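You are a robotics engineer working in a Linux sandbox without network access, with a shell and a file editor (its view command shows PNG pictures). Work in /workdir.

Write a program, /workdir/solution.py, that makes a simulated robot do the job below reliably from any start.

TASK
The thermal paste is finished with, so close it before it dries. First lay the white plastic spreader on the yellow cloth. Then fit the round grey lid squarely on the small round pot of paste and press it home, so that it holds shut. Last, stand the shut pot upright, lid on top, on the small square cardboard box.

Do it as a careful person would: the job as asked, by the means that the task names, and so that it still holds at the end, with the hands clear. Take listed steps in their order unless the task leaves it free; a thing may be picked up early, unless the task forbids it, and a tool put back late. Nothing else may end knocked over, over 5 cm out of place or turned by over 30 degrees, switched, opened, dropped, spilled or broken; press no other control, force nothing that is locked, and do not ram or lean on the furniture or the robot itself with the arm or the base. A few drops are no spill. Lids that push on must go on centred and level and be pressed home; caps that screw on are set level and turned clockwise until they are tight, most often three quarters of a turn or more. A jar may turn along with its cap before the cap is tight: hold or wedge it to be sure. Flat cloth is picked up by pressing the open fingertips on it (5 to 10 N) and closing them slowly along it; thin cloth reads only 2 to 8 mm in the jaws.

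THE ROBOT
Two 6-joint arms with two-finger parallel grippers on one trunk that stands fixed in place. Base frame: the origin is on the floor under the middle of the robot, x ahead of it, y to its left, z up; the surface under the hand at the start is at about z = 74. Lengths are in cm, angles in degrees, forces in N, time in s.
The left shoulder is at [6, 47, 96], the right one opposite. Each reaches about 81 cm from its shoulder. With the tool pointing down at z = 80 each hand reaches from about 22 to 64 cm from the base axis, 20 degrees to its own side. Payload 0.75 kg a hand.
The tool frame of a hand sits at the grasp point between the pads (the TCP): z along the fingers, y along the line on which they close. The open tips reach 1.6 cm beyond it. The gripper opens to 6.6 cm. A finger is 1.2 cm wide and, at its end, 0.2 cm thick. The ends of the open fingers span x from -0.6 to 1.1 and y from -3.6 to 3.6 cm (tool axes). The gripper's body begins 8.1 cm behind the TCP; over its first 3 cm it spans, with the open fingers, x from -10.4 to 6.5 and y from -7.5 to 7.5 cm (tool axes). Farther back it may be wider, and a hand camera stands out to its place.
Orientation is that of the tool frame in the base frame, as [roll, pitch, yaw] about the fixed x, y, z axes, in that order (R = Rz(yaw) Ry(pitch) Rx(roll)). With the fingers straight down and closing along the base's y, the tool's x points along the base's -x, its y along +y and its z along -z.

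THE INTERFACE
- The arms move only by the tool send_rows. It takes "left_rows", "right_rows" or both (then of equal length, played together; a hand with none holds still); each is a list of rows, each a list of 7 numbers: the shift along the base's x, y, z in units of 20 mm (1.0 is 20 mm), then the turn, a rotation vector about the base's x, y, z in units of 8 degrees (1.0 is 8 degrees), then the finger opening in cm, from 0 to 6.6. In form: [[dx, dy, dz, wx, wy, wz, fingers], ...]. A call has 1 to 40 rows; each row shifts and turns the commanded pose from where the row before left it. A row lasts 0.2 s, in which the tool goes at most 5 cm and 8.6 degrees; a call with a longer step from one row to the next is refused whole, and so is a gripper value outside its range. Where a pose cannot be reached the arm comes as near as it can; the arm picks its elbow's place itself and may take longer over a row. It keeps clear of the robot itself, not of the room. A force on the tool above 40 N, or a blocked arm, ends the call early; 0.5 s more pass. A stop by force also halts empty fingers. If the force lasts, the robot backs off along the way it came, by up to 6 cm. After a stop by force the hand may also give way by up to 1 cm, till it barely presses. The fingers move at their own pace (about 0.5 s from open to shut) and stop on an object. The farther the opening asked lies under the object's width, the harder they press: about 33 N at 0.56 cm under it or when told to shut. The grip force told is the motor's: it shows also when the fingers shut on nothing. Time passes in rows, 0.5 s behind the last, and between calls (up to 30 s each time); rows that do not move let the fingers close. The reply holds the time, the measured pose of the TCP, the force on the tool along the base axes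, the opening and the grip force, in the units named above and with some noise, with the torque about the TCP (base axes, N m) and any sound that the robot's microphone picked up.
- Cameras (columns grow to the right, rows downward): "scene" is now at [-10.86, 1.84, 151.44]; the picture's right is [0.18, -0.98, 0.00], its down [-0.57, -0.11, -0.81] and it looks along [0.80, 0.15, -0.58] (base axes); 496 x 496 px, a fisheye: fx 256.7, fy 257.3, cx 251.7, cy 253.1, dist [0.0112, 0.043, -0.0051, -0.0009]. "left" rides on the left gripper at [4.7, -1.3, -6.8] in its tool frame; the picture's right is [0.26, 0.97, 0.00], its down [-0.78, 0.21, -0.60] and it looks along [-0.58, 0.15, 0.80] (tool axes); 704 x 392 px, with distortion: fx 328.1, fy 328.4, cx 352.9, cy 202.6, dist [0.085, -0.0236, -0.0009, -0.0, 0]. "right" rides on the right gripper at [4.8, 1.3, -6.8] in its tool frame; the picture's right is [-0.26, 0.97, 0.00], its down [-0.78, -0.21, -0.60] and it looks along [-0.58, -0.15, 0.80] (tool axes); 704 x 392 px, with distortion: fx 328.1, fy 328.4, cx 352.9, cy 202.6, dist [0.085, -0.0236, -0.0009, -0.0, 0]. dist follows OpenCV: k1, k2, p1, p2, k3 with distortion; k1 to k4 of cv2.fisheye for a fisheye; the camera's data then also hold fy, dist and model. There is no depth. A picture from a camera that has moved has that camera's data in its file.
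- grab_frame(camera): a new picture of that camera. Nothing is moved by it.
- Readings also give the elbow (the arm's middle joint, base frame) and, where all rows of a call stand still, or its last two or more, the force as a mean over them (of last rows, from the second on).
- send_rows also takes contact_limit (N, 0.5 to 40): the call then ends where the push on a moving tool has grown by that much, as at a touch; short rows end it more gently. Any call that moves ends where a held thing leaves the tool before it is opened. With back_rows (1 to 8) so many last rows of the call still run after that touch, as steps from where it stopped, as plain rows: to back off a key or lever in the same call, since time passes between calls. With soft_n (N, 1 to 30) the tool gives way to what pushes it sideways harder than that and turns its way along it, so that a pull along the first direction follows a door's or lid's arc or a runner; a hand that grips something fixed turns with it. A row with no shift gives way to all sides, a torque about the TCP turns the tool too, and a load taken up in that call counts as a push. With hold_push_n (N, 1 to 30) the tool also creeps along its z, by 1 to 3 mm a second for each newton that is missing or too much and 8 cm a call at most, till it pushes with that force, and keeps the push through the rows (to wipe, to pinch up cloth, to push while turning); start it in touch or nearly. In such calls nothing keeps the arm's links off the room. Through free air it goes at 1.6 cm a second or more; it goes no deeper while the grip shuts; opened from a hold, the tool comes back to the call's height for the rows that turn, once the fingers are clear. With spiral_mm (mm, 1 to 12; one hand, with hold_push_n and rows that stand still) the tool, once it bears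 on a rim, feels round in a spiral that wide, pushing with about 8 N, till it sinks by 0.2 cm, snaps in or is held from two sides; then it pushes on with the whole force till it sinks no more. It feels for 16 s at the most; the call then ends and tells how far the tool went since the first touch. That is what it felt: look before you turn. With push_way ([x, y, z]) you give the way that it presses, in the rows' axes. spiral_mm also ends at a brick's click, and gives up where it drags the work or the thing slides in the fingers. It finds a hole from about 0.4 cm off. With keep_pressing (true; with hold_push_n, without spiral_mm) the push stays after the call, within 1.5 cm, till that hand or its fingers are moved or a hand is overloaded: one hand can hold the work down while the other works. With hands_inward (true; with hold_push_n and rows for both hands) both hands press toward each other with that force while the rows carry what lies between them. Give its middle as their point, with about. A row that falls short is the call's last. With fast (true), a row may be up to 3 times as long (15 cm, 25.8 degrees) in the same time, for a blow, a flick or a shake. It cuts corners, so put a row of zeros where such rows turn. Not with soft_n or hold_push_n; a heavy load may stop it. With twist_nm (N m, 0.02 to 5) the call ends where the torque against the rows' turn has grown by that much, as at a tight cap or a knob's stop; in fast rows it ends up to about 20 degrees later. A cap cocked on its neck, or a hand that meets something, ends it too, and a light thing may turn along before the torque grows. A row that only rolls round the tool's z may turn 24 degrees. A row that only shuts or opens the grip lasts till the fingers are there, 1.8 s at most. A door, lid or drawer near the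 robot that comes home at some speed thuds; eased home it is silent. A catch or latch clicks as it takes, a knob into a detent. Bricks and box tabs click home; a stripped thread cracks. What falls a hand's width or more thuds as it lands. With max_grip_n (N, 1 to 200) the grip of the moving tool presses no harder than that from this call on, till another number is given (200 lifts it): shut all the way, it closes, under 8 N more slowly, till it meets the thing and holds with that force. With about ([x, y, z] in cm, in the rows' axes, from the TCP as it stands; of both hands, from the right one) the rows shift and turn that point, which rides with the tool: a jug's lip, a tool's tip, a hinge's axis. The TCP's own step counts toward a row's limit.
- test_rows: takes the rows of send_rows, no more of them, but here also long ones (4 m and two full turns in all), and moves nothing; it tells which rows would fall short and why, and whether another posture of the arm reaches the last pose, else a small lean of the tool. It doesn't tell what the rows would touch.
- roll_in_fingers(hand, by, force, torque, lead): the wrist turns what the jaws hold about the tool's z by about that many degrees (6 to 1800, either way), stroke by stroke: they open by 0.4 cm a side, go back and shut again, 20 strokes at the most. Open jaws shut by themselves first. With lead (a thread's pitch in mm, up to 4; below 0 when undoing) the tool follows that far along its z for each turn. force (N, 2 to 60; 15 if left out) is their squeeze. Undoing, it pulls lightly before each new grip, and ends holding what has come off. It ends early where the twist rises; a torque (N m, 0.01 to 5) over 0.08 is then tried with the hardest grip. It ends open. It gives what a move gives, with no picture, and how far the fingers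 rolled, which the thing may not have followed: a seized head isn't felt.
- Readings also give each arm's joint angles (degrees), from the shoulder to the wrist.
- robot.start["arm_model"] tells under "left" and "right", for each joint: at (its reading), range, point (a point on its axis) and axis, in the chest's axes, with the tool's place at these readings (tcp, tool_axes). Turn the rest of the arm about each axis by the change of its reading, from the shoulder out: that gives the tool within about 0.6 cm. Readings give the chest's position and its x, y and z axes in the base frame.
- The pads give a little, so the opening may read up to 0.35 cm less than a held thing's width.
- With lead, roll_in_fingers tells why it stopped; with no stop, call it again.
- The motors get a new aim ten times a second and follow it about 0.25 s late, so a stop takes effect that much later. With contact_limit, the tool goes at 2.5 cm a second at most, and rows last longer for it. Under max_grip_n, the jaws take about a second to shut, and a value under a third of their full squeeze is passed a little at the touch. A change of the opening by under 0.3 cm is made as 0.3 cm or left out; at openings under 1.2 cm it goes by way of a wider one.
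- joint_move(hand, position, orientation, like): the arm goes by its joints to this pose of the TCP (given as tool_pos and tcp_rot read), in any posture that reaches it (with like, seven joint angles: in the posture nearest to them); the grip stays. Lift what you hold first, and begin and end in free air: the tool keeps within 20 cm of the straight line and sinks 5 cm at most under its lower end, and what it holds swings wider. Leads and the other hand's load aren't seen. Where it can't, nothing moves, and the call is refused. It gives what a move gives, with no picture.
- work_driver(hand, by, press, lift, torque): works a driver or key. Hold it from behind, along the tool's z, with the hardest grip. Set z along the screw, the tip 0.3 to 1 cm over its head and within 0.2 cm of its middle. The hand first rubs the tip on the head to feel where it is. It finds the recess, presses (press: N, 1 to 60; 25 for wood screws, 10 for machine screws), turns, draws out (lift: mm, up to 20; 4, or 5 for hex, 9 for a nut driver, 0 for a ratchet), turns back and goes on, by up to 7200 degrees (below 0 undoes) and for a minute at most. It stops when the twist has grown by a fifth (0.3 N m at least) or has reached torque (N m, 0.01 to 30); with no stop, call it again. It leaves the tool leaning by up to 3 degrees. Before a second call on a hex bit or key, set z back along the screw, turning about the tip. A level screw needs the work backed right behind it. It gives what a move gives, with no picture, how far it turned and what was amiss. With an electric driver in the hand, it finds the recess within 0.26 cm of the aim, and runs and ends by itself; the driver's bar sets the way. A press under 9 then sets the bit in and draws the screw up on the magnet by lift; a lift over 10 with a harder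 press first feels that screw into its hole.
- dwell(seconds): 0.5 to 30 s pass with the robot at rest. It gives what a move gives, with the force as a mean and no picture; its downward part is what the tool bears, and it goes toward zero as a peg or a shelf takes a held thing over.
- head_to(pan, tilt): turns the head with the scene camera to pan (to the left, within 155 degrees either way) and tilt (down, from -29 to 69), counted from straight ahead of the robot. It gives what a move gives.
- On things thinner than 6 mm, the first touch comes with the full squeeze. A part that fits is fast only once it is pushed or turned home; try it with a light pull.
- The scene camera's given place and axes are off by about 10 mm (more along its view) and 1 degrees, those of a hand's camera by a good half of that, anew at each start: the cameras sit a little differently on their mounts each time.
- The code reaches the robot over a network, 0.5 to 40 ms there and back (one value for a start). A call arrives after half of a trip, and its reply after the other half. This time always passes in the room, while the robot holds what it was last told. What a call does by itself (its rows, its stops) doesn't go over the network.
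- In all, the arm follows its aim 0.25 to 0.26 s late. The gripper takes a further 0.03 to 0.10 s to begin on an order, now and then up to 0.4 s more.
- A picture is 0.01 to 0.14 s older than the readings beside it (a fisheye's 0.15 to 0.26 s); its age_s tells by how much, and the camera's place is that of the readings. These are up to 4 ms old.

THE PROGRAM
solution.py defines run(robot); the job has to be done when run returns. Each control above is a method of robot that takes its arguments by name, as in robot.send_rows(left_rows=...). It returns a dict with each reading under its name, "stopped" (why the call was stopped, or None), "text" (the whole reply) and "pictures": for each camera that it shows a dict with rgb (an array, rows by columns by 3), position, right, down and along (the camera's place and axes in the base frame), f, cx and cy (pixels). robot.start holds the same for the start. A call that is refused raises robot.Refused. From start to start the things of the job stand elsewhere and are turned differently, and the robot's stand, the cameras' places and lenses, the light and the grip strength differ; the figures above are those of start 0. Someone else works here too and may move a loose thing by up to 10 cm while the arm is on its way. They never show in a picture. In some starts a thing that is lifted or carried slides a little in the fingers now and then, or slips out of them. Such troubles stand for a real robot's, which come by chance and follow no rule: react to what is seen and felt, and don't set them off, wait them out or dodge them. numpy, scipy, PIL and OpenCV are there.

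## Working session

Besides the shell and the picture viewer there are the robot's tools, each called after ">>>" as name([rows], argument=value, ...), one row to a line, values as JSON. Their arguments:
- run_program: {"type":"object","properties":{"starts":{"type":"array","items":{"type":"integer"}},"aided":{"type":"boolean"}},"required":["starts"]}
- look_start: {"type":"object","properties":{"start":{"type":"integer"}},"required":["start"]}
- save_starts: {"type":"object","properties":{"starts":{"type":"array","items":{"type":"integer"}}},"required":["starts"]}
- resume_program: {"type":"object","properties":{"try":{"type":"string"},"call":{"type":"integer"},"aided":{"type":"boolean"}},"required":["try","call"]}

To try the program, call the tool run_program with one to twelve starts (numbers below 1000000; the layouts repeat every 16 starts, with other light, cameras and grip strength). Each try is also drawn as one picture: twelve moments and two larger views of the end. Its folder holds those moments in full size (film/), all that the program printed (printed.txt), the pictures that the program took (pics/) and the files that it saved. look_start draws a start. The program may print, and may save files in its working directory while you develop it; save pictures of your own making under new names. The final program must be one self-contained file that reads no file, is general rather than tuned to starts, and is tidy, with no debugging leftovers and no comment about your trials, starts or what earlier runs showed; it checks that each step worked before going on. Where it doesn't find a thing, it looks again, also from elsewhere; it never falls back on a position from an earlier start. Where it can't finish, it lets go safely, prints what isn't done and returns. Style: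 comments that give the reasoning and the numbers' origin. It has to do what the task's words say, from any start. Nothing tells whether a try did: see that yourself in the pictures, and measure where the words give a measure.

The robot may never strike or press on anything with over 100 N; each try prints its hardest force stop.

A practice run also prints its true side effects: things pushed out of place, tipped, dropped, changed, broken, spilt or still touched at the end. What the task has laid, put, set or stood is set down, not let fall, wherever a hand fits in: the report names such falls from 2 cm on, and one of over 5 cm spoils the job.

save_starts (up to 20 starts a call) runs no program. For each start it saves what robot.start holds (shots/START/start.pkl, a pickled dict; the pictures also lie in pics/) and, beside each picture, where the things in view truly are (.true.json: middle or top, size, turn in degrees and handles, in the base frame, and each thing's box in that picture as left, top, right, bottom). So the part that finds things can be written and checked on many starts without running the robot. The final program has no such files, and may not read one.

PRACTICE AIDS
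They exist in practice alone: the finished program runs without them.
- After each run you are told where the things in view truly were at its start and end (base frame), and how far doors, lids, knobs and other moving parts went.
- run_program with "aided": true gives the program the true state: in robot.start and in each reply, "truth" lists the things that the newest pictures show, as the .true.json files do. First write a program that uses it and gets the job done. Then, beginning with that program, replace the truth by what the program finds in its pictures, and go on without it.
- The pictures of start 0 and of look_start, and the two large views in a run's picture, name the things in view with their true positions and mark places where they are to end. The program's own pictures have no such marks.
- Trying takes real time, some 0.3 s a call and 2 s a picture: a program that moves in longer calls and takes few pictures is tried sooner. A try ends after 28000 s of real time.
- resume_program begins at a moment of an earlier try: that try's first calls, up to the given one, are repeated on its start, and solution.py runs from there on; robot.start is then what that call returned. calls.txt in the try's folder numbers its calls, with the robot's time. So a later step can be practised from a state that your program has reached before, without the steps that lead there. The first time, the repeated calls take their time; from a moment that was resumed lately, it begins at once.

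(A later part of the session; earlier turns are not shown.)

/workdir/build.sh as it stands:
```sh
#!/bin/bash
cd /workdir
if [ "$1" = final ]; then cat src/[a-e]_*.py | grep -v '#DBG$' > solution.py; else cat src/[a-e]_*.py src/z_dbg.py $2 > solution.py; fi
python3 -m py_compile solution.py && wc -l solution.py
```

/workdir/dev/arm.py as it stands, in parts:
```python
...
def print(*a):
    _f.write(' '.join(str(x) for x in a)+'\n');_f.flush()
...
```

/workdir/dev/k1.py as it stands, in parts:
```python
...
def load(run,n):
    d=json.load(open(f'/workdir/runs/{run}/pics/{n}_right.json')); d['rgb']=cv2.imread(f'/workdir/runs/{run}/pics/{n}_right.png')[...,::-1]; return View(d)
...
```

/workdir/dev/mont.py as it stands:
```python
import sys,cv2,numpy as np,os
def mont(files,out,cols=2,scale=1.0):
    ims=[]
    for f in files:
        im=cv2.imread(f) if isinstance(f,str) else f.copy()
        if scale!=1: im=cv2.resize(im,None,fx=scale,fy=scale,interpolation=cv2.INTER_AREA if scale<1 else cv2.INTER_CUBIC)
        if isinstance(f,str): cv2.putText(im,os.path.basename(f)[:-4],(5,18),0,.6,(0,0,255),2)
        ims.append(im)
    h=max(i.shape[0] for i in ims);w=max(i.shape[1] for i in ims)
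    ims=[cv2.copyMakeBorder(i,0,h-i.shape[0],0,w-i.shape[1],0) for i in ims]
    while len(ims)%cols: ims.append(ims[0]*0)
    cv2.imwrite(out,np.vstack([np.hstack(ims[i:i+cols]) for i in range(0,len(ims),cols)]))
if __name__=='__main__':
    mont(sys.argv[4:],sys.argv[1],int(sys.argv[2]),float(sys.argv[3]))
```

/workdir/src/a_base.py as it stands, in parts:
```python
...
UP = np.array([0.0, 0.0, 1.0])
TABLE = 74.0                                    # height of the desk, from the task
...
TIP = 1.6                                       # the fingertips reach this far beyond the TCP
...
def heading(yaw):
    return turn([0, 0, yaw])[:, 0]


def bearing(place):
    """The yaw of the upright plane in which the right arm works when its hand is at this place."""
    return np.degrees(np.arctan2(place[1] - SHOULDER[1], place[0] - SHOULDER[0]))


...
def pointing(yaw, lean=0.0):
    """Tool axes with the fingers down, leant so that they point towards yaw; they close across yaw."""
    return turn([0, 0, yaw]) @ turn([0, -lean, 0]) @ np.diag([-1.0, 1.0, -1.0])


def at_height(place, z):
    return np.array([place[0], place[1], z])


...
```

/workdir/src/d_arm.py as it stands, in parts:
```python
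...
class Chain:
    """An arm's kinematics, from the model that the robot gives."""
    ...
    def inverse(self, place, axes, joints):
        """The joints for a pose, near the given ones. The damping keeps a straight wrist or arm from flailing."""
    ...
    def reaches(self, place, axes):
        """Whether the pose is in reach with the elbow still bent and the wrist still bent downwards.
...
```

>>> run_program(starts=[200,201,202,203,204,205,206,207,208,209,210,211], aided=false)

```text
start 200: the program ran to its end; ended at 179 s after 160 calls; force stops 0; side effects: none; picture: runs/042_start200/film.png
truly, at the start (base frame, cm): paste spreader middle [37.8, -10.0, 74.2], turned 50.0 degrees; yellow lint-free cloth middle [35.5, 3.7, 74.1], its own corners [[27.3, -4.6, 74.1], [42.7, -4.5, 74.1], [43.2, 11.0, 74.1], [27.8, 10.9, 74.1]], 100% lying open; pot of thermal paste middle [38.3, -17.5, 74.9], turned 67.0 degrees; boxed cooler middle [65.2, -26.4, 78.5], turned 106.0 degrees; lid of the paste pot middle [41.0, -29.0, 74.3], turned 0.0 degrees; yellow-tagged hard disk middle [53.8, 7.5, 75.3], turned 90.0 degrees; white-tagged hard disk middle [53.8, 19.5, 75.3], turned 90.0 degrees; usb stick middle [61.0, -13.0, 74.4], turned 0.0 degrees; network card middle [52.2, -49.9, 75.1], turned 0.0 degrees; bottle of cleaning alcohol trigger middle [65.9, 28.0, 92.0], turned to -0.0 degrees (shut 0.0, open 20.0)
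truly, at the end (base frame, cm): paste spreader middle [33.4, 5.2, 74.4], turned 63.0 degrees; yellow lint-free cloth middle [34.9, 3.9, 74.1], its own corners [[26.8, -4.4, 74.1], [42.2, -4.2, 74.1], [42.6, 11.2, 74.1], [27.3, 11.1, 74.1]], 100% lying open; pot of thermal paste middle [64.7, -24.5, 83.9], turned 41.0 degrees; boxed cooler middle [65.2, -26.4, 78.5], turned 106.0 degrees; lid of the paste pot middle [64.7, -24.5, 84.8], turned -13.0 degrees; usb stick middle [61.0, -13.0, 74.4], turned 0.0 degrees; test monitor middle [88.8, -19.5, 93.2], turned 0.0 degrees; dusting brush middle [66.0, -51.7, 74.6], turned 90.0 degrees; network card middle [52.2, -49.9, 75.1], turned 0.0 degrees; video lead middle [84.8, -46.9, 75.2]; blue video plug middle [83.5, -49.0, 74.9], turned 95.0 degrees; yellow-tagged hard disk middle [53.8, 7.5, 75.3], turned 90.0 degrees; green antistatic mat top [61.0, -53.0, 74.2], turned 0.0 degrees; case screw middle [49.0, 51.9, 74.8], turned 0.0 degrees; case screw middle [49.0, 54.2, 74.8], turned 51.0 degrees; case screw middle [51.0, 52.1, 74.8], turned 17.0 degrees
truly, parts that move: bottle of cleaning alcohol trigger turns from 0 (shut) to 20 (open) degrees: -0 at the start, -0 to -0 on the way, -0 at the end; monitor power button slides from 0 (shut) to 2 (open) mm: -0 at the start, -0 to -0 on the way, -0 at the end; dock erase button slides from 0 (shut) to 2 (open) mm: -0 at the start, -0 to -0 on the way, -0 at the end
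Trying again, since the spreader is not where it was.
Done.

start 201: the program ran to its end; ended at 161 s after 143 calls; force stops 0; side effects: none; picture: runs/042_start201/film.png
truly, at the start (base frame, cm): paste spreader middle [45.8, -14.2, 74.2], turned 54.0 degrees; yellow lint-free cloth middle [40.5, 3.7, 74.1], its own corners [[32.3, -4.6, 74.1], [47.7, -4.5, 74.1], [48.2, 11.0, 74.1], [32.8, 10.9, 74.1]], 100% lying open; pot of thermal paste middle [37.6, -26.3, 74.9], turned 172.0 degrees; boxed cooler middle [70.9, -30.5, 78.5], turned 93.0 degrees; lid of the paste pot middle [46.0, -29.0, 74.3], turned 0.0 degrees; network card middle [57.2, -49.9, 75.1], turned 0.0 degrees; usb stick middle [66.0, -13.0, 74.4], turned 0.0 degrees; dusting brush middle [71.0, -51.7, 74.6], turned 90.0 degrees; yellow-tagged hard disk middle [58.8, 7.5, 75.3], turned 90.0 degrees; eight gigabyte memory module middle [55.0, -65.0, 74.4], turned 0.0 degrees; white-tagged hard disk middle [58.8, 19.5, 75.3], turned 90.0 degrees
truly, at the end (base frame, cm): paste spreader middle [39.6, 2.3, 74.4], turned 54.0 degrees; yellow lint-free cloth middle [40.5, 3.7, 74.1], its own corners [[32.3, -4.5, 74.1], [47.7, -4.4, 74.1], [48.2, 11.1, 74.1], [32.8, 10.9, 74.1]], 100% lying open; pot of thermal paste middle [69.5, -30.6, 83.9], turned 154.0 degrees; boxed cooler middle [70.9, -30.5, 78.5], turned 93.0 degrees; lid of the paste pot middle [69.5, -30.6, 84.8], turned -14.0 degrees; usb stick middle [66.0, -13.0, 74.4], turned 0.0 degrees; dusting brush middle [71.0, -51.7, 74.6], turned 90.0 degrees; network card middle [57.2, -49.9, 75.1], turned 0.0 degrees; monitor power button middle [92.2, -38.0, 85.4], slid to -0.0 (shut 0.0, open 0.2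); test monitor middle [93.8, -19.5, 93.2], turned 0.0 degrees; green antistatic mat top [66.0, -53.0, 74.2], turned 0.0 degrees; video lead middle [89.8, -46.9, 75.2]; blue video plug middle [88.5, -49.0, 74.9], turned 95.0 degrees; eight gigabyte memory module middle [55.0, -65.0, 74.4], turned 0.0 degrees; yellow-tagged hard disk middle [58.8, 7.5, 75.3], turned 90.0 degrees; screw dish middle [56.0, 53.0, 74.9], turned 0.0 degrees
truly, parts that move: bottle of cleaning alcohol trigger turns from 0 (shut) to 20 (open) degrees: -0 at the start, -0 to -0 on the way, -0 at the end; monitor power button slides from 0 (shut) to 2 (open) mm: -0 at the start, -0 to -0 on the way, -0 at the end; dock erase button slides from 0 (shut) to 2 (open) mm: -0 at the start, -0 to -0 on the way, -0 at the end
Done.

start 202: the program ran to its end; ended at 87 s after 64 calls; force stops 0; side effects: none; picture: runs/042_start202/film.png
truly, at the start (base frame, cm): paste spreader middle [36.2, -8.5, 74.2], turned 145.0 degrees; yellow lint-free cloth middle [40.5, 3.7, 74.1], its own corners [[32.3, -4.6, 74.1], [47.7, -4.5, 74.1], [48.2, 11.0, 74.1], [32.8, 10.9, 74.1]], 100% lying open; pot of thermal paste middle [34.9, -21.2, 74.9], turned 144.0 degrees; boxed cooler middle [72.2, -32.3, 78.5], turned 90.0 degrees; lid of the paste pot middle [46.0, -29.0, 74.3], turned 0.0 degrees; usb stick middle [66.0, -13.0, 74.4], turned 0.0 degrees; yellow-tagged hard disk middle [58.8, 7.5, 75.3], turned 90.0 degrees; network card middle [57.2, -49.9, 75.1], turned 0.0 degrees
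truly, at the end (base frame, cm): paste spreader middle [36.2, -8.6, 74.2], turned 145.0 degrees; yellow lint-free cloth middle [40.5, 3.7, 74.1], its own corners [[32.3, -4.6, 74.1], [47.7, -4.5, 74.1], [48.2, 11.0, 74.1], [32.8, 10.9, 74.1]], 100% lying open; pot of thermal paste middle [34.9, -21.2, 74.9], turned 144.0 degrees; boxed cooler middle [72.2, -32.3, 78.5], turned 90.0 degrees; lid of the paste pot middle [46.0, -29.0, 74.3], turned 0.0 degrees; yellow-tagged hard disk middle [58.8, 7.5, 75.3], turned 90.0 degrees; usb stick middle [66.0, -13.0, 74.4], turned 0.0 degrees; white-tagged hard disk middle [58.8, 19.5, 75.3], turned 90.0 degrees; screw dish middle [56.0, 53.0, 74.9], turned 0.0 degrees
truly, parts that move: power supply rocker switch turns from -11 (shut) to 11 (open) degrees: -11 at the start, -11 to -11 on the way, -11 at the end; bottle of cleaning alcohol trigger turns from 0 (shut) to 20 (open) degrees: -0 at the start, -0 to -0 on the way, -0 at the end; monitor power button slides from 0 (shut) to 2 (open) mm: -0 at the start, -0 to -0 on the way, -0 at the end
Trying again, since there is no way for the hand to get there.
Trying again, since there is no way for the hand to get there.
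Trying again, since there is no way for the hand to get there.
Trying again, since there is no way for the hand to get there.
Trying again, since there is no way for the hand to get there.
Trying again, since there is no way for the hand to get there.
Not done: laying the spreader on the cloth; shutting the pot; standing the pot on the box.

start 203: the program ran to its end; ended at 174 s after 153 calls; force stops 0; side effects: none; picture: runs/042_start203/film.png
truly, at the start (base frame, cm): paste spreader middle [33.6, -6.6, 74.2], turned 8.0 degrees; yellow lint-free cloth middle [35.5, 8.7, 74.1], its own corners [[27.3, 0.4, 74.1], [42.7, 0.5, 74.1], [43.2, 16.0, 74.1], [27.8, 15.9, 74.1]], 100% lying open; pot of thermal paste middle [32.3, -17.7, 74.9], turned 174.0 degrees; boxed cooler middle [60.9, -20.3, 78.5], turned 18.0 degrees; lid of the paste pot middle [41.0, -24.0, 74.3], turned 0.0 degrees; yellow-tagged hard disk middle [53.8, 12.5, 75.3], turned 90.0 degrees; white-tagged hard disk middle [53.8, 24.5, 75.3], turned 90.0 degrees; bottle of cleaning alcohol trigger middle [65.9, 33.0, 92.0], turned to -0.0 degrees (shut 0.0, open 20.0); usb stick middle [61.0, -8.0, 74.4], turned 0.0 degrees; network card middle [52.2, -44.9, 75.1], turned 0.0 degrees
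truly, at the end (base frame, cm): paste spreader middle [33.7, 6.1, 74.4], turned -114.0 degrees; yellow lint-free cloth middle [35.4, 8.7, 74.1], its own corners [[27.2, 0.6, 74.1], [42.6, 0.6, 74.1], [43.2, 16.0, 74.1], [27.8, 16.0, 74.1]], 100% lying open; pot of thermal paste middle [61.3, -20.3, 83.9], turned 151.0 degrees; boxed cooler middle [60.9, -20.3, 78.5], turned 18.0 degrees; lid of the paste pot middle [61.3, -20.3, 84.8], turned -10.0 degrees; usb stick middle [61.0, -8.0, 74.4], turned 0.0 degrees; test monitor middle [88.8, -14.5, 93.2], turned 0.0 degrees; network card middle [52.2, -44.9, 75.1], turned 0.0 degrees; dusting brush middle [66.0, -46.7, 74.6], turned 90.0 degrees; green antistatic mat top [61.0, -48.0, 74.2], turned 0.0 degrees; video lead middle [84.8, -41.9, 75.2]; blue video plug middle [83.5, -44.0, 74.9], turned 95.0 degrees; yellow-tagged hard disk middle [53.8, 12.5, 75.3], turned 90.0 degrees; bottle of cleaning alcohol trigger middle [65.9, 33.0, 92.0], turned to -0.0 degrees (shut 0.0, open 20.0); case screw middle [49.0, 56.9, 74.8], turned 0.0 degrees; white-tagged hard disk middle [53.8, 24.5, 75.3], turned 90.0 degrees
truly, parts that move: bottle of cleaning alcohol trigger turns from 0 (shut) to 20 (open) degrees: -0 at the start, -0 to -0 on the way, -0 at the end; power supply rocker switch turns from -11 (shut) to 11 (open) degrees: -11 at the start, -11 to -11 on the way, -11 at the end; monitor power button slides from 0 (shut) to 2 (open) mm: -0 at the start, -0 to -0 on the way, -0 at the end; dock erase button slides from 0 (shut) to 2 (open) mm: -0 at the start, -0 to -0 on the way, -0 at the end
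Trying again, since the spreader is not where it was.
Done.

start 204: the program ran to its end; ended at 169 s after 149 calls; force stops 0; side effects: none; picture: runs/042_start204/film.png
truly, at the start (base frame, cm): paste spreader middle [35.3, -8.9, 74.2], turned 136.0 degrees; yellow lint-free cloth middle [35.5, 3.7, 74.1], its own corners [[27.3, -4.6, 74.1], [42.7, -4.5, 74.1], [43.2, 11.0, 74.1], [27.8, 10.9, 74.1]], 100% lying open; pot of thermal paste middle [33.4, -27.5, 74.9], turned -41.0 degrees; boxed cooler middle [60.1, -29.3, 78.5], turned 125.0 degrees; lid of the paste pot middle [41.0, -29.0, 74.3], turned 0.0 degrees; yellow-tagged hard disk middle [53.8, 7.5, 75.3], turned 90.0 degrees; white-tagged hard disk middle [53.8, 19.5, 75.3], turned 90.0 degrees; usb stick middle [61.0, -13.0, 74.4], turned 0.0 degrees; network card middle [52.2, -49.9, 75.1], turned 0.0 degrees; bottle of cleaning alcohol trigger middle [65.9, 28.0, 92.0], turned to -0.0 degrees (shut 0.0, open 20.0); dusting brush middle [66.0, -51.7, 74.6], turned 90.0 degrees; bottle of cleaning alcohol middle [69.0, 28.0, 85.2], turned 0.0 degrees
truly, at the end (base frame, cm): paste spreader middle [34.9, 3.9, 74.4], turned 60.0 degrees; yellow lint-free cloth middle [35.5, 3.7, 74.1], its own corners [[27.3, -4.6, 74.1], [42.7, -4.5, 74.1], [43.2, 11.0, 74.1], [27.8, 10.9, 74.1]], 100% lying open; pot of thermal paste middle [60.7, -29.5, 83.9], turned -56.0 degrees; boxed cooler middle [60.1, -29.3, 78.5], turned 125.0 degrees; lid of the paste pot middle [60.7, -29.5, 84.8], turned -10.0 degrees; usb stick middle [61.0, -13.0, 74.4], turned 0.0 degrees; dusting brush middle [66.0, -51.7, 74.6], turned 90.0 degrees; network card middle [52.2, -49.9, 75.1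], turned 0.0 degrees; monitor power button middle [87.2, -38.0, 85.4], slid to -0.0 (shut 0.0, open 0.2); test monitor middle [88.8, -19.5, 93.2], turned 0.0 degrees; green antistatic mat top [61.0, -53.0, 74.2], turned 0.0 degrees; video lead middle [84.8, -46.9, 75.2]; blue video plug middle [83.5, -49.0, 74.9], turned 95.0 degrees; case screw middle [49.0, 51.9, 74.8], turned 0.0 degrees; case screw middle [49.0, 54.2, 74.8], turned 51.0 degrees; eight gigabyte memory module middle [50.0, -65.0, 74.4], turned 0.0 degrees
truly, parts that move: bottle of cleaning alcohol trigger turns from 0 (shut) to 20 (open) degrees: -0 at the start, -0 to -0 on the way, -0 at the end; monitor power button slides from 0 (shut) to 2 (open) mm: -0 at the start, -0 to -0 on the way, -0 at the end; dock erase button slides from 0 (shut) to 2 (open) mm: -0 at the start, -0 to -0 on the way, -0 at the end
Done.

start 205: the program ran to its end; ended at 156 s after 138 calls; force stops 0; side effects: none; picture: runs/042_start205/film.png
truly, at the start (base frame, cm): paste spreader middle [38.2, -21.4, 74.2], turned 164.0 degrees; yellow lint-free cloth middle [40.5, 3.7, 74.1], its own corners [[32.3, -4.6, 74.1], [47.7, -4.5, 74.1], [48.2, 11.0, 74.1], [32.8, 10.9, 74.1]], 100% lying open; pot of thermal paste middle [47.9, -16.5, 74.9], turned 176.0 degrees; boxed cooler middle [65.5, -29.3, 78.5], turned -117.0 degrees; lid of the paste pot middle [46.0, -29.0, 74.3], turned 0.0 degrees; network card middle [57.2, -49.9, 75.1], turned 0.0 degrees; usb stick middle [66.0, -13.0, 74.4], turned 0.0 degrees; yellow-tagged hard disk middle [58.8, 7.5, 75.3], turned 90.0 degrees; white-tagged hard disk middle [58.8, 19.5, 75.3], turned 90.0 degrees; dusting brush middle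 [71.0, -51.7, 74.6], turned 90.0 degrees
truly, at the end (base frame, cm): paste spreader middle [37.6, 2.9, 74.4], turned -122.0 degrees; yellow lint-free cloth middle [40.6, 3.6, 74.1], its own corners [[32.4, -4.5, 74.1], [47.8, -4.6, 74.1], [48.4, 10.9, 74.1], [33.0, 10.9, 74.1]], 100% lying open; pot of thermal paste middle [64.8, -29.0, 83.9], turned 150.0 degrees; boxed cooler middle [65.5, -29.2, 78.5], turned -117.0 degrees; lid of the paste pot middle [64.8, -29.0, 84.8], turned -13.0 degrees; usb stick middle [66.0, -13.0, 74.4], turned 0.0 degrees; network card middle [57.2, -49.9, 75.1], turned 0.0 degrees; dusting brush middle [71.0, -51.7, 74.6], turned 90.0 degrees; monitor power button middle [92.2, -38.0, 85.4], slid to -0.0 (shut 0.0, open 0.2); test monitor middle [93.8, -19.5, 93.2], turned 0.0 degrees; green antistatic mat top [66.0, -53.0, 74.2], turned 0.0 degrees; video lead middle [89.8, -46.9, 75.2]; eight gigabyte memory module middle [55.0, -65.0, 74.4], turned 0.0 degrees; yellow-tagged hard disk middle [58.8, 7.5, 75.3], turned 90.0 degrees; screw dish middle [56.0, 53.0, 74.9], turned 0.0 degrees
truly, parts that move: bottle of cleaning alcohol trigger turns from 0 (shut) to 20 (open) degrees: -0 at the start, -0 to -0 on the way, -0 at the end; monitor power button slides from 0 (shut) to 2 (open) mm: -0 at the start, -0 to -0 on the way, -0 at the end; dock erase button slides from 0 (shut) to 2 (open) mm: -0 at the start, -0 to -0 on the way, -0 at the end
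Done.

start 206: the program ran to its end; ended at 173 s after 292 calls; force stops 0; side effects: none; picture: runs/042_start206/film.png
truly, at the start (base frame, cm): paste spreader middle [26.8, -11.5, 74.2], turned -75.0 degrees; yellow lint-free cloth middle [30.5, 3.7, 74.1], its own corners [[22.3, -4.6, 74.1], [37.7, -4.5, 74.1], [38.2, 11.0, 74.1], [22.8, 10.9, 74.1]], 100% lying open; pot of thermal paste middle [25.9, -20.6, 74.9], turned 122.0 degrees; boxed cooler middle [56.4, -28.3, 78.5], turned 148.0 degrees; lid of the paste pot middle [36.0, -29.0, 74.3], turned 0.0 degrees; yellow-tagged hard disk middle [48.8, 7.5, 75.3], turned 90.0 degrees; network card middle [47.2, -49.9, 75.1], turned 0.0 degrees; dusting brush middle [61.0, -51.7, 74.6], turned 90.0 degrees; white-tagged hard disk middle [48.8, 19.5, 75.3], turned 90.0 degrees; usb stick middle [56.0, -13.0, 74.4], turned 0.0 degrees; bottle of cleaning alcohol trigger middle [60.9, 28.0, 92.0], turned to -0.0 degrees (shut 0.0, open 20.0); monitor power button middle [82.2, -38.0, 85.4], slid to -0.0 (shut 0.0, open 0.2); green antistatic mat top [56.0, -53.0, 74.2], turned 0.0 degrees; eight gigabyte memory module middle [45.0, -65.0, 74.4], turned 0.0 degrees; test monitor middle [83.8, -19.5, 93.2], turned 0.0 degrees; blue video plug middle [78.5, -49.0, 74.9], turned 95.0 degrees
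truly, at the end (base frame, cm): paste spreader middle [29.3, 5.6, 74.4], turned -110.0 degrees; yellow lint-free cloth middle [30.5, 3.7, 74.1], its own corners [[22.3, -4.6, 74.1], [37.7, -4.5, 74.1], [38.2, 11.0, 74.1], [22.8, 10.9, 74.1]], 100% lying open; pot of thermal paste middle [56.3, -27.5, 83.9], turned -1.0 degrees; boxed cooler middle [56.4, -28.3, 78.5], turned 148.0 degrees; lid of the paste pot middle [56.3, -27.5, 84.8], turned -100.0 degrees; usb stick middle [56.0, -13.0, 74.4], turned 0.0 degrees; test monitor middle [83.8, -19.5, 93.2], turned 0.0 degrees; dusting brush middle [61.0, -51.7, 74.6], turned 90.0 degrees; network card middle [47.2, -49.9, 75.1], turned 0.0 degrees; bottle of cleaning alcohol trigger middle [60.9, 28.0, 92.0], turned to -0.0 degrees (shut 0.0, open 20.0); case screw middle [44.0, 51.9, 74.8], turned 0.0 degrees; green antistatic mat top [56.0, -53.0, 74.2], turned 0.0 degrees; video lead middle [79.8, -46.9, 75.2]; blue video plug middle [78.5, -49.0, 74.9], turned 95.0 degrees; case screw middle [44.0, 54.2, 74.8], turned 51.0 degrees; case screw middle [46.0, 52.1, 74.8], turned 17.0 degrees
truly, parts that move: bottle of cleaning alcohol trigger turns from 0 (shut) to 20 (open) degrees: -0 at the start, -0 to -0 on the way, -0 at the end; monitor power button slides from 0 (shut) to 2 (open) mm: -0 at the start, -0 to -0 on the way, -0 at the end
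Done.

start 207: the program ran to its end; ended at 263 s after 271 calls; force stops 0; side effects: none; picture: runs/042_start207/film.png
truly, at the start (base frame, cm): paste spreader middle [29.7, -20.0, 74.2], turned -179.0 degrees; yellow lint-free cloth middle [30.5, 3.7, 74.1], its own corners [[22.3, -4.6, 74.1], [37.7, -4.5, 74.1], [38.2, 11.0, 74.1], [22.8, 10.9, 74.1]], 100% lying open; pot of thermal paste middle [27.2, -12.6, 74.9], turned -148.0 degrees; boxed cooler middle [62.9, -27.7, 78.5], turned 90.0 degrees; yellow-tagged hard disk middle [48.8, 7.5, 75.3], turned 90.0 degrees; white-tagged hard disk middle [48.8, 19.5, 75.3], turned 90.0 degrees; lid of the paste pot middle [36.0, -29.0, 74.3], turned 0.0 degrees; usb stick middle [56.0, -13.0, 74.4], turned 0.0 degrees; bottle of cleaning alcohol middle [64.0, 28.0, 85.2], turned 0.0 degrees; dock erase button middle [73.8, 12.0, 80.1], slid to -0.0 (shut 0.0, open 0.2); dock test button middle [73.8, 18.0, 80.1], slid to -0.0 (shut 0.0, open 0.2); network card middle [47.2, -49.9, 75.1], turned 0.0 degrees
truly, at the end (base frame, cm): paste spreader middle [29.5, 2.6, 74.4], turned -113.0 degrees; yellow lint-free cloth middle [30.5, 3.6, 74.1], its own corners [[22.4, -4.6, 74.1], [37.8, -4.5, 74.1], [38.2, 11.0, 74.1], [22.8, 10.8, 74.1]], 100% lying open; pot of thermal paste middle [62.5, -28.2, 83.9], turned 173.0 degrees; boxed cooler middle [62.9, -27.7, 78.5], turned 90.0 degrees; lid of the paste pot middle [62.5, -28.2, 84.8], turned -10.0 degrees; usb stick middle [56.0, -13.0, 74.4], turned 0.0 degrees; monitor power button middle [82.2, -38.0, 85.4], slid to -0.0 (shut 0.0, open 0.2); test monitor middle [83.8, -19.5, 93.2], turned 0.0 degrees; dusting brush middle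 [61.0, -51.7, 74.6], turned 90.0 degrees; network card middle [47.2, -49.9, 75.1], turned 0.0 degrees; video lead middle [79.8, -46.9, 75.2]; blue video plug middle [78.5, -49.0, 74.9], turned 95.0 degrees; green antistatic mat top [56.0, -53.0, 74.2], turned 0.0 degrees; bottle of cleaning alcohol trigger middle [60.9, 28.0, 92.0], turned to -0.0 degrees (shut 0.0, open 20.0); case screw middle [46.0, 52.1, 74.8], turned 17.0 degrees; screw dish middle [46.0, 53.0, 74.9], turned 0.0 degrees
truly, parts that move: dock erase button slides from 0 (shut) to 2 (open) mm: -0 at the start, -0 to -0 on the way, -0 at the end; dock test button slides from 0 (shut) to 2 (open) mm: -0 at the start, -0 to -0 on the way, -0 at the end; bottle of cleaning alcohol trigger turns from 0 (shut) to 20 (open) degrees: -0 at the start, -0 to -0 on the way, -0 at the end; monitor power button slides from 0 (shut) to 2 (open) mm: -0 at the start, -0 to -0 on the way, -0 at the end
Trying again, since the pot is not where it was.
Trying again, since the arm fell short.
Trying again, since the arm fell short.
Done.

start 208: the program ran to its end; ended at 170 s after 198 calls; force stops 0; side effects: none; picture: runs/042_start208/film.png
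truly, at the start (base frame, cm): paste spreader middle [24.3, -14.5, 74.2], turned 116.0 degrees; yellow lint-free cloth middle [30.5, -1.3, 74.1], its own corners [[22.3, -9.6, 74.1], [37.7, -9.5, 74.1], [38.2, 6.0, 74.1], [22.8, 5.9, 74.1]], 100% lying open; pot of thermal paste middle [33.4, -22.6, 74.9], turned 155.0 degrees; boxed cooler middle [52.4, -38.4, 78.5], turned 178.0 degrees; yellow-tagged hard disk middle [48.8, 2.5, 75.3], turned 90.0 degrees; white-tagged hard disk middle [48.8, 14.5, 75.3], turned 90.0 degrees; lid of the paste pot middle [36.0, -34.0, 74.3], turned 0.0 degrees; network card middle [47.2, -54.9, 75.1], turned 0.0 degrees; usb stick middle [56.0, -18.0, 74.4], turned 0.0 degrees; dusting brush middle [61.0, -56.7, 74.6], turned 90.0 degrees; bottle of cleaning alcohol middle [64.0, 23.0, 85.2], turned 0.0 degrees; eight gigabyte memory module middle [45.0, -70.0, 74.4], turned 0.0 degrees; dock erase button middle [73.8, 7.0, 80.1], slid to -0.0 (shut 0.0, open 0.2); dock test button middle [73.8, 13.0, 80.1], slid to -0.0 (shut 0.0, open 0.2); green antistatic mat top [56.0, -58.0, 74.2], turned 0.0 degrees
truly, at the end (base frame, cm): paste spreader middle [32.3, -1.8, 74.4], turned 58.0 degrees; yellow lint-free cloth middle [30.6, -1.2, 74.1], its own corners [[22.5, -9.5, 74.1], [37.9, -9.2, 74.1], [38.2, 6.2, 74.1], [22.8, 6.0, 74.1]], 100% lying open; pot of thermal paste middle [52.8, -38.7, 83.9], turned 123.0 degrees; boxed cooler middle [52.4, -38.4, 78.5], turned 178.0 degrees; lid of the paste pot middle [52.8, -38.7, 84.8], turned -15.0 degrees; network card middle [47.2, -54.9, 75.1], turned 0.0 degrees; dusting brush middle [61.0, -56.7, 74.6], turned 90.0 degrees; usb stick middle [56.0, -18.0, 74.4], turned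 0.0 degrees; monitor power button middle [82.2, -43.0, 85.4], slid to -0.0 (shut 0.0, open 0.2); green antistatic mat top [56.0, -58.0, 74.2], turned 0.0 degrees; test monitor middle [83.8, -24.5, 93.2], turned 0.0 degrees; case screw middle [46.0, 47.1, 74.8], turned 17.0 degrees; screw dish middle [46.0, 48.0, 74.9], turned 0.0 degrees; blue video plug middle [78.5, -54.0, 74.9], turned 95.0 degrees; case screw middle [48.0, 46.9, 74.8], turned 34.0 degrees; eight gigabyte memory module middle [45.0, -70.0, 74.4], turned 0.0 degrees
truly, parts that move: dock erase button slides from 0 (shut) to 2 (open) mm: -0 at the start, -0 to -0 on the way, -0 at the end; dock test button slides from 0 (shut) to 2 (open) mm: -0 at the start, -0 to -0 on the way, -0 at the end; bottle of cleaning alcohol trigger turns from 0 (shut) to 20 (open) degrees: -0 at the start, -0 to -0 on the way, -0 at the end; monitor power button slides from 0 (shut) to 2 (open) mm: -0 at the start, -0 to -0 on the way, -0 at the end
Done.

start 209: the program ran to its end; ended at 156 s after 138 calls; force stops 0; side effects: none; picture: runs/042_start209/film.png
truly, at the start (base frame, cm): paste spreader middle [35.1, -2.5, 74.2], turned 14.0 degrees; yellow lint-free cloth middle [35.5, 8.7, 74.1], its own corners [[27.3, 0.4, 74.1], [42.7, 0.5, 74.1], [43.2, 16.0, 74.1], [27.8, 15.9, 74.1]], 100% lying open; pot of thermal paste middle [38.5, -13.6, 74.9], turned -173.0 degrees; boxed cooler middle [64.1, -23.0, 78.5], turned 166.0 degrees; lid of the paste pot middle [41.0, -24.0, 74.3], turned 0.0 degrees; network card middle [52.2, -44.9, 75.1], turned 0.0 degrees; yellow-tagged hard disk middle [53.8, 12.5, 75.3], turned 90.0 degrees; dusting brush middle [66.0, -46.7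, 74.6], turned 90.0 degrees; usb stick middle [61.0, -8.0, 74.4], turned 0.0 degrees; white-tagged hard disk middle [53.8, 24.5, 75.3], turned 90.0 degrees; eight gigabyte memory module middle [50.0, -60.0, 74.4], turned 0.0 degrees; green antistatic mat top [61.0, -48.0, 74.2], turned 0.0 degrees; new coin cell middle [55.0, -66.5, 74.4], turned 0.0 degrees
truly, at the end (base frame, cm): paste spreader middle [34.4, 7.3, 74.4], turned 64.0 degrees; yellow lint-free cloth middle [35.5, 8.7, 74.1], its own corners [[27.2, 0.6, 74.1], [42.6, 0.6, 74.1], [43.2, 16.0, 74.1], [27.8, 16.0, 74.1]], 100% lying open; pot of thermal paste middle [63.0, -23.1, 83.9], turned 166.0 degrees; boxed cooler middle [64.1, -23.0, 78.5], turned 166.0 degrees; lid of the paste pot middle [63.0, -23.1, 84.8], turned -10.0 degrees; usb stick middle [61.0, -8.0, 74.4], turned 0.0 degrees; dusting brush middle [66.0, -46.7, 74.6], turned 90.0 degrees; network card middle [52.2, -44.9, 75.1], turned 0.0 degrees; test monitor middle [88.8, -14.5, 93.2], turned 0.0 degrees; green antistatic mat top [61.0, -48.0, 74.2], turned 0.0 degrees; video lead middle [84.8, -41.9, 75.2]; blue video plug middle [83.5, -44.0, 74.9], turned 95.0 degrees; bottle of cleaning alcohol trigger middle [65.9, 33.0, 92.0], turned to -0.0 degrees (shut 0.0, open 20.0); yellow-tagged hard disk middle [53.8, 12.5, 75.3], turned 90.0 degrees; eight gigabyte memory module middle [50.0, -60.0, 74.4], turned 0.0 degrees; white-tagged hard disk middle [53.8, 24.5, 75.3], turned 90.0 degrees
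truly, parts that move: bottle of cleaning alcohol trigger turns from 0 (shut) to 20 (open) degrees: -0 at the start, -0 to -0 on the way, -0 at the end; monitor power button slides from 0 (shut) to 2 (open) mm: -0 at the start, -0 to -0 on the way, -0 at the end; dock erase button slides from 0 (shut) to 2 (open) mm: -0 at the start, -0 to -0 on the way, -0 at the end
Done.

start 210: the program ran to its end; ended at 164 s after 145 calls; force stops 0; side effects: none; picture: runs/042_start210/film.png
truly, at the start (base frame, cm): paste spreader middle [31.2, -16.4, 74.2], turned -125.0 degrees; yellow lint-free cloth middle [35.5, -1.3, 74.1], its own corners [[27.3, -9.6, 74.1], [42.7, -9.5, 74.1], [43.2, 6.0, 74.1], [27.8, 5.9, 74.1]], 100% lying open; pot of thermal paste middle [38.6, -21.4, 74.9], turned 105.0 degrees; boxed cooler middle [63.8, -28.4, 78.5], turned 153.0 degrees; lid of the paste pot middle [41.0, -34.0, 74.3], turned 0.0 degrees; yellow-tagged hard disk middle [53.8, 2.5, 75.3], turned 90.0 degrees; white-tagged hard disk middle [53.8, 14.5, 75.3], turned 90.0 degrees; bottle of cleaning alcohol trigger middle [65.9, 23.0, 92.0], turned to -0.0 degrees (shut 0.0, open 20.0); usb stick middle [61.0, -18.0, 74.4], turned 0.0 degrees; network card middle [52.2, -54.9, 75.1], turned 0.0 degrees; bottle of cleaning alcohol middle [69.0, 23.0, 85.2], turned 0.0 degrees
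truly, at the end (base frame, cm): paste spreader middle [34.6, -0.4, 74.4], turned -117.0 degrees; yellow lint-free cloth middle [35.4, -1.3, 74.1], its own corners [[27.2, -9.5, 74.1], [42.6, -9.4, 74.1], [43.1, 6.0, 74.1], [27.8, 5.9, 74.1]], 100% lying open; pot of thermal paste middle [63.1, -27.8, 83.9], turned 81.0 degrees; boxed cooler middle [63.8, -28.1, 78.5], turned 153.0 degrees; lid of the paste pot middle [63.1, -27.8, 84.8], turned -6.0 degrees; usb stick middle [61.0, -18.0, 74.4], turned 0.0 degrees; test monitor middle [88.8, -24.5, 93.2], turned 0.0 degrees; case screw middle [49.0, 46.9, 74.8], turned 0.0 degrees; case screw middle [49.0, 49.2, 74.8], turned 51.0 degrees; case screw middle [51.0, 47.1, 74.8], turned 17.0 degrees; screw dish middle [51.0, 48.0, 74.9], turned 0.0 degrees; network card middle [52.2, -54.9, 75.1], turned 0.0 degrees; case screw middle [51.0, 49.0, 74.8], turned 68.0 degrees; case screw middle [53.0, 46.9, 74.8], turned 34.0 degrees; case screw middle [53.0, 49.2, 74.8], turned 85.0 degrees; dusting brush middle [66.0, -56.7, 74.6], turned 90.0 degrees
truly, parts that move: bottle of cleaning alcohol trigger turns from 0 (shut) to 20 (open) degrees: -0 at the start, -0 to -0 on the way, -0 at the end; monitor power button slides from 0 (shut) to 2 (open) mm: -0 at the start, -0 to -0 on the way, -0 at the end; dock erase button slides from 0 (shut) to 2 (open) mm: -0 at the start, -0 to -0 on the way, -0 at the end; dock test button slides from 0 (shut) to 2 (open) mm: -0 at the start, -0 to -0 on the way, -0 at the end
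Done.

start 211: the program ran to its end; ended at 166 s after 153 calls; force stops 0; side effects: none; picture: runs/042_start211/film.png
truly, at the start (base frame, cm): paste spreader middle [34.7, -21.6, 74.2], turned 116.0 degrees; yellow lint-free cloth middle [40.5, -1.3, 74.1], its own corners [[32.3, -9.6, 74.1], [47.7, -9.5, 74.1], [48.2, 6.0, 74.1], [32.8, 5.9, 74.1]], 100% lying open; pot of thermal paste middle [44.9, -25.5, 74.9], turned 103.0 degrees; boxed cooler middle [57.6, -31.4, 78.5], turned 64.0 degrees; lid of the paste pot middle [46.0, -34.0, 74.3], turned 0.0 degrees; yellow-tagged hard disk middle [58.8, 2.5, 75.3], turned 90.0 degrees; white-tagged hard disk middle [58.8, 14.5, 75.3], turned 90.0 degrees; usb stick middle [66.0, -18.0, 74.4], turned 0.0 degrees
truly, at the end (base frame, cm): paste spreader middle [41.9, 0.5, 74.4], turned 55.0 degrees; yellow lint-free cloth middle [40.5, -1.3, 74.1], its own corners [[32.3, -9.5, 74.1], [47.7, -9.4, 74.1], [48.2, 6.1, 74.1], [32.8, 5.9, 74.1]], 100% lying open; pot of thermal paste middle [58.3, -31.1, 83.9], turned 99.0 degrees; boxed cooler middle [57.6, -31.4, 78.5], turned 64.0 degrees; lid of the paste pot middle [58.3, -31.1, 84.8], turned -2.0 degrees; usb stick middle [66.0, -18.0, 74.4], turned 0.0 degrees; network card middle [57.2, -54.9, 75.1], turned 0.0 degrees; dusting brush middle [71.0, -56.7, 74.6], turned 90.0 degrees; test monitor middle [93.8, -24.5, 93.2], turned 0.0 degrees; yellow-tagged hard disk middle [58.8, 2.5, 75.3], turned 90.0 degrees; monitor power button middle [92.2, -43.0, 85.4], slid to -0.0 (shut 0.0, open 0.2); green antistatic mat top [66.0, -58.0, 74.2], turned 0.0 degrees; case screw middle [56.0, 47.1, 74.8], turned 17.0 degrees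; screw dish middle [56.0, 48.0, 74.9], turned 0.0 degrees; case screw middle [56.0, 49.0, 74.8], turned 68.0 degrees; eight gigabyte memory module middle [55.0, -70.0, 74.4], turned 0.0 degrees
truly, parts that move: bottle of cleaning alcohol trigger turns from 0 (shut) to 20 (open) degrees: -0 at the start, -0 to -0 on the way, -0 at the end; dock erase button slides from 0 (shut) to 2 (open) mm: -0 at the start, -0 to -0 on the way, -0 at the end; monitor power button slides from 0 (shut) to 2 (open) mm: -0 at the start, -0 to -0 on the way, -0 at the end
Done.
```

```bash
cd /workdir && cp solution.py dev/final_v1.py && ./build.sh
```

```text
1558 solution.py
```

>>> run_program(starts=[202,207], aided=true)

```text
start 202: the program ran to its end; ended at 84 s after 61 calls; force stops 0; side effects: none; picture: runs/043_start202/film.png
truly, at the start (base frame, cm): paste spreader middle [36.2, -8.5, 74.2], turned 145.0 degrees; yellow lint-free cloth middle [40.5, 3.7, 74.1], its own corners [[32.3, -4.6, 74.1], [47.7, -4.5, 74.1], [48.2, 11.0, 74.1], [32.8, 10.9, 74.1]], 100% lying open; pot of thermal paste middle [34.9, -21.2, 74.9], turned 144.0 degrees; boxed cooler middle [72.2, -32.3, 78.5], turned 90.0 degrees; lid of the paste pot middle [46.0, -29.0, 74.3], turned 0.0 degrees; usb stick middle [66.0, -13.0, 74.4], turned 0.0 degrees; yellow-tagged hard disk middle [58.8, 7.5, 75.3], turned 90.0 degrees; network card middle [57.2, -49.9, 75.1], turned 0.0 degrees
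truly, at the end (base frame, cm): paste spreader middle [35.9, -8.9, 74.2], turned 144.0 degrees; yellow lint-free cloth middle [40.5, 3.7, 74.1], its own corners [[32.3, -4.6, 74.1], [47.7, -4.5, 74.1], [48.2, 11.0, 74.1], [32.8, 10.9, 74.1]], 100% lying open; pot of thermal paste middle [34.9, -21.2, 74.9], turned 144.0 degrees; boxed cooler middle [72.2, -32.3, 78.5], turned 90.0 degrees; lid of the paste pot middle [46.0, -29.0, 74.3], turned 0.0 degrees; yellow-tagged hard disk middle [58.8, 7.5, 75.3], turned 90.0 degrees; usb stick middle [66.0, -13.0, 74.4], turned 0.0 degrees; white-tagged hard disk middle [58.8, 19.5, 75.3], turned 90.0 degrees; screw dish middle [56.0, 53.0, 74.9], turned 0.0 degrees
truly, parts that move: power supply rocker switch turns from -11 (shut) to 11 (open) degrees: -11 at the start, -11 to -11 on the way, -11 at the end; bottle of cleaning alcohol trigger turns from 0 (shut) to 20 (open) degrees: -0 at the start, -0 to -0 on the way, -0 at the end; monitor power button slides from 0 (shut) to 2 (open) mm: -0 at the start, -0 to -0 on the way, -0 at the end
Trying again, since there is no way for the hand to get there.
Trying again, since there is no way for the hand to get there.
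Trying again, since there is no way for the hand to get there.
Trying again, since there is no way for the hand to get there.
Trying again, since there is no way for the hand to get there.
Trying again, since there is no way for the hand to get there.
Not done: laying the spreader on the cloth; shutting the pot; standing the pot on the box.

start 207: the program ran to its end; ended at 159 s after 144 calls; force stops 0; side effects: none; picture: runs/043_start207/film.png
truly, at the start (base frame, cm): paste spreader middle [29.7, -20.0, 74.2], turned -179.0 degrees; yellow lint-free cloth middle [30.5, 3.7, 74.1], its own corners [[22.3, -4.6, 74.1], [37.7, -4.5, 74.1], [38.2, 11.0, 74.1], [22.8, 10.9, 74.1]], 100% lying open; pot of thermal paste middle [27.2, -12.6, 74.9], turned -148.0 degrees; boxed cooler middle [62.9, -27.7, 78.5], turned 90.0 degrees; yellow-tagged hard disk middle [48.8, 7.5, 75.3], turned 90.0 degrees; white-tagged hard disk middle [48.8, 19.5, 75.3], turned 90.0 degrees; lid of the paste pot middle [36.0, -29.0, 74.3], turned 0.0 degrees; usb stick middle [56.0, -13.0, 74.4], turned 0.0 degrees; bottle of cleaning alcohol middle [64.0, 28.0, 85.2], turned 0.0 degrees; dock erase button middle [73.8, 12.0, 80.1], slid to -0.0 (shut 0.0, open 0.2); dock test button middle [73.8, 18.0, 80.1], slid to -0.0 (shut 0.0, open 0.2); network card middle [47.2, -49.9, 75.1], turned 0.0 degrees
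truly, at the end (base frame, cm): paste spreader middle [29.5, 2.4, 74.4], turned -114.0 degrees; yellow lint-free cloth middle [30.5, 3.6, 74.1], its own corners [[22.4, -4.6, 74.1], [37.7, -4.5, 74.1], [38.2, 11.0, 74.1], [22.8, 10.8, 74.1]], 100% lying open; pot of thermal paste middle [61.7, -27.7, 83.9], turned 173.0 degrees; boxed cooler middle [62.9, -27.7, 78.5], turned 90.0 degrees; lid of the paste pot middle [61.7, -27.7, 84.8], turned -9.0 degrees; test monitor middle [83.8, -19.5, 93.2], turned 0.0 degrees; usb stick middle [56.0, -13.0, 74.4], turned 0.0 degrees; monitor power button middle [82.2, -38.0, 85.4], slid to -0.0 (shut 0.0, open 0.2); dusting brush middle [61.0, -51.7, 74.6], turned 90.0 degrees; network card middle [47.2, -49.9, 75.1], turned 0.0 degrees; video lead middle [79.8, -46.9, 75.2]; blue video plug middle [78.5, -49.0, 74.9], turned 95.0 degrees; green antistatic mat top [56.0, -53.0, 74.2], turned 0.0 degrees; bottle of cleaning alcohol trigger middle [60.9, 28.0, 92.0], turned to -0.0 degrees (shut 0.0, open 20.0); case screw middle [46.0, 52.1, 74.8], turned 17.0 degrees; screw dish middle [46.0, 53.0, 74.9], turned 0.0 degrees
truly, parts that move: dock erase button slides from 0 (shut) to 2 (open) mm: -0 at the start, -0 to -0 on the way, -0 at the end; dock test button slides from 0 (shut) to 2 (open) mm: -0 at the start, -0 to -0 on the way, -0 at the end; bottle of cleaning alcohol trigger turns from 0 (shut) to 20 (open) degrees: -0 at the start, -0 to -0 on the way, -0 at the end; monitor power button slides from 0 (shut) to 2 (open) mm: -0 at the start, -0 to -0 on the way, -0 at the end
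Done.
```

```bash
cd /workdir && cut -c1-200 runs/043_start202/dbg.txt | head -60; cat dev/lib.py | head -40; ls runs/043_start202 runs/042_start207
```

```text
    0 == prepare
    6   pic 0
   13   pic 1
   13   saw cloth [41.  5. 74.] yaw 84 slant 0.0 s 0.93 tilt [0. 0. 0.] Tcloth[40.5, 3.7, 74.1]
   13 choose [38.48  1.34 79.03] [  7.34 -13.78  55.73] () room 1.50
   22 calib [-0.74 -0.31  2.9  -0.98 -0.54 -0.68] 0.22
   22 calib [-1.32 -0.02  0.01 -0.46  1.08  0.61] 1.00
   29   pic 2
   29   saw box [ 72.86 -31.88  83.81] yaw -1 slant 0.0 s 0.79 tilt [0. 0. 0.] Tbox[72.2, -32.3, 78.5]0
   29 == take_spreader
   34   pic 3
   34   saw spreader [36.43 -7.6  74.64] yaw 144 slant 0.0 s 0.99 tilt [0. 0. 0.] Tspreader[36.2, -8.5, 74.2]0
   34 around 0.00 Tcloth[40.5, 3.7, 74.1]
   34 choose [36.91 -7.96 75.94] [ -3.15  -9.67 -36.04] ((180, 10, -0.6),) room 1.50
   38   pic 4
   38   saw spreader [36.01 -7.96 74.5 ] yaw 145 slant 0.0 s 0.93 tilt [0. 0. 0.] Tspreader[36.2, -8.5, 74.2]0
   40   pic 5
   40   saw spreader [36.12 -8.13 74.41] yaw 145 slant 0.0 s 1.00 tilt [0. 0. 0.] Tspreader[36.2, -8.5, 74.2]0
   44    feel [ 0.27 -0.25  0.38] z 76.09 4.90
   45    feel [ 0.21 -0.31  0.15] z 75.86 7.10
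   46    feel [ 0.22 -0.29  0.14] z 75.85 8.20
   47    feel [ 0.23 -0.28  0.14] z 75.85 11.20
   50  gripped spreader 0.70 [36.89 -8.76 75.88] Tspreader[36.2, -8.5, 74.3]0
   51 == lay_spreader
   51 TROUBLE there is no way for the hand to get there
   54 == lay_spreader
   54 TROUBLE there is no way for the hand to get there
   57 == lay_spreader
   57 TROUBLE there is no way for the hand to get there
   59 == lay_spreader
   59 TROUBLE there is no way for the hand to get there
   62 == lay_spreader
   62 TROUBLE there is no way for the hand to get there
   65 == lay_spreader
   65 TROUBLE there is no way for the hand to get there
   70    feel [-0.16 -0.39  0.27] z 77.64 5.40
   71    feel [-0.21 -0.37  0.12] z 77.49 5.60
   72    feel [-0.28 -0.37 -0.14] z 77.23 4.70
   73    feel [-0.29 -0.36 -0.36] z 77.01 4.60
   74    feel [-0.32 -0.43 -0.69] z 76.68 5.30
   75    feel [-0.32 -0.39 -0.8 ] z 76.57 5.40
   76    feel [-0.38 -0.45 -1.11] z 76.26 4.30
   77    feel [-0.38 -0.45 -1.33] z 76.04 5.20
   78    feel [-0.37 -0.43 -1.43] z 75.94 5.70
   78    feel [-0.34 -0.4  -1.51] z 75.86 7.60
   79    feel [-0.31 -0.36 -1.52] z 75.85 9.70
import pickle,sys,numpy as np,cv2,glob
sys.path.insert(0,'/workdir/dev')
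from mont import mont
src=''.join(open(f).read() for f in sorted(glob.glob('/workdir/src/[a-e]_*.py')))
exec(src)
np.set_printoptions(precision=2,suppress=True,linewidth=200)
def dbg(*a): pass
def views(run):
    out=[]
    for d in pickle.load(open(f'/workdir/runs/{run}/views.pkl','rb')):
        v=View.__new__(View); v.__dict__.update(d); v.rgb=d['rgb'].astype(np.float32); v.rgb=np.minimum(v.rgb*float(255/max(np.percentile(v.rgb,99.7),180)),255); v.tone=cv2.GaussianBlur(np.sqrt(v.rgb/255),(0,0),0.8); out.append(v)
    return out
def crop(v,at,half=(130,100),scale=2,outlines=(),gamma=0.7,label=''):
    im=cv2.resize((255*(v.rgb[...,::-1]/255)**gamma).astype(np.uint8),None,fx=scale,fy=scale,interpolation=cv2.INTER_CUBIC)
    for o,c in outlines:
        for p in v.project(o[:,:3]): cv2.circle(im,tuple(((p+.5)*scale-.5).round().astype(int)),1,c,-1)
    im=cv2.copyMakeBorder(im,600,600,600,600,0)
    x,y=(np.array(at)*scale+600).astype(int)
    im=im[y-half[1]*scale:y+half[1]*scale,x-half[0]*scale:x+half[0]*scale].copy()
    cv2.putText(im,str(label),(5,18),0,.6,(0,0,255),2)
    return im
runs/042_start207:
calls.txt
film
film.png
pics
printed.txt
solution.py

runs/043_start202:
calls.txt
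dbg.txt
film
film.png
pics
printed.txt
solution.py
views.pkl
```

```bash
cd /workdir && sed -n 30,50p runs/043_start202/calls.txt | cut -c1-200; cat > dev/r1.py <<'EOF'
import sys; sys.path.insert(0,'/workdir/dev')
from lib import *
st=pickle.load(open('/workdir/shots/10/start.pkl','rb'))
ch=Chain(st,'right')
mid=np.array([41,5,74.])
for lean in (0,10,15,20,30):
    axes=pointing(bearing(mid),lean)
    for short in (0,1,2,3,4):
        place=at_height(mid-short*heading(bearing(mid))-axes@(TIP*UP),TABLE+.2+TIP)
        print(lean,short,[ (bool(ch.reaches(place+u*UP,axes)), ch.inverse(place+u*UP,axes,[bearing(place),20,100,0,45,0]).round(0)[[1,2,4]]) for u in (0,3)])
EOF
python3 dev/r1.py
```

```text
30 46.1 s send_rows
31 47.0 s send_rows
32 48.0 s send_rows
33 49.9 s send_rows
34 51.2 s send_rows
35 52.6 s send_rows
36 53.9 s send_rows
37 55.3 s send_rows
38 56.6 s send_rows
39 58.0 s send_rows
40 59.3 s send_rows
41 60.7 s send_rows
42 62.0 s send_rows
43 63.4 s send_rows
44 64.7 s send_rows
45 66.0 s send_rows
46 68.2 s send_rows
47 69.1 s send_rows
48 70.1 s send_rows
49 71.0 s send_rows
50 71.9 s send_rows
0 0 [(False, array([75., 20., 85.])), (False, array([72., 20., 88.]))]
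0 1 [(False, array([75., 20., 85.])), (False, array([72., 20., 88.]))]
0 2 [(False, array([79., 11., 90.])), (False, array([76., 11., 92.]))]
0 3 [(False, array([69., 31., 80.])), (False, array([67., 30., 83.]))]
0 4 [(False, array([65., 40., 75.])), (False, array([62., 39., 78.]))]
10 0 [(False, array([66., 38., 66.])), (False, array([63., 38., 69.]))]
10 1 [(False, array([63., 45., 62.])), (True, array([60., 45., 65.]))]
10 2 [(True, array([60., 51., 59.])), (True, array([57., 51., 62.]))]
10 3 [(True, array([57., 56., 57.])), (True, array([54., 56., 60.]))]
10 4 [(True, array([55., 61., 54.])), (True, array([52., 61., 58.]))]
15 0 [(False, array([60., 50., 54.])), (True, array([57., 50., 58.]))]
15 1 [(True, array([58., 56., 52.])), (True, array([55., 55., 55.]))]
15 2 [(True, array([55., 60., 49.])), (True, array([52., 60., 52.]))]
15 3 [(True, array([53., 65., 47.])), (True, array([50., 65., 50.]))]
15 4 [(True, array([51., 69., 45.])), (True, array([48., 69., 48.]))]
20 0 [(True, array([56., 59., 44.])), (True, array([53., 59., 47.]))]
20 1 [(True, array([54., 64., 42.])), (True, array([51., 64., 45.]))]
20 2 [(True, array([52., 68., 40.])), (True, array([49., 68., 43.]))]
20 3 [(True, array([50., 72., 38.])), (True, array([47., 72., 41.]))]
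20 4 [(True, array([49., 75., 36.])), (True, array([45., 75., 39.]))]
30 0 [(True, array([51., 73., 26.])), (True, array([48., 73., 29.]))]
30 1 [(True, array([50., 77., 24.])), (True, array([46., 77., 27.]))]
30 2 [(True, array([48., 80., 22.])), (True, array([45., 80., 25.]))]
30 3 [(True, array([47., 83., 20.])), (True, array([43., 84., 24.]))]
30 4 [(True, array([45., 86., 19.])), (True, array([41., 87., 22.]))]
```

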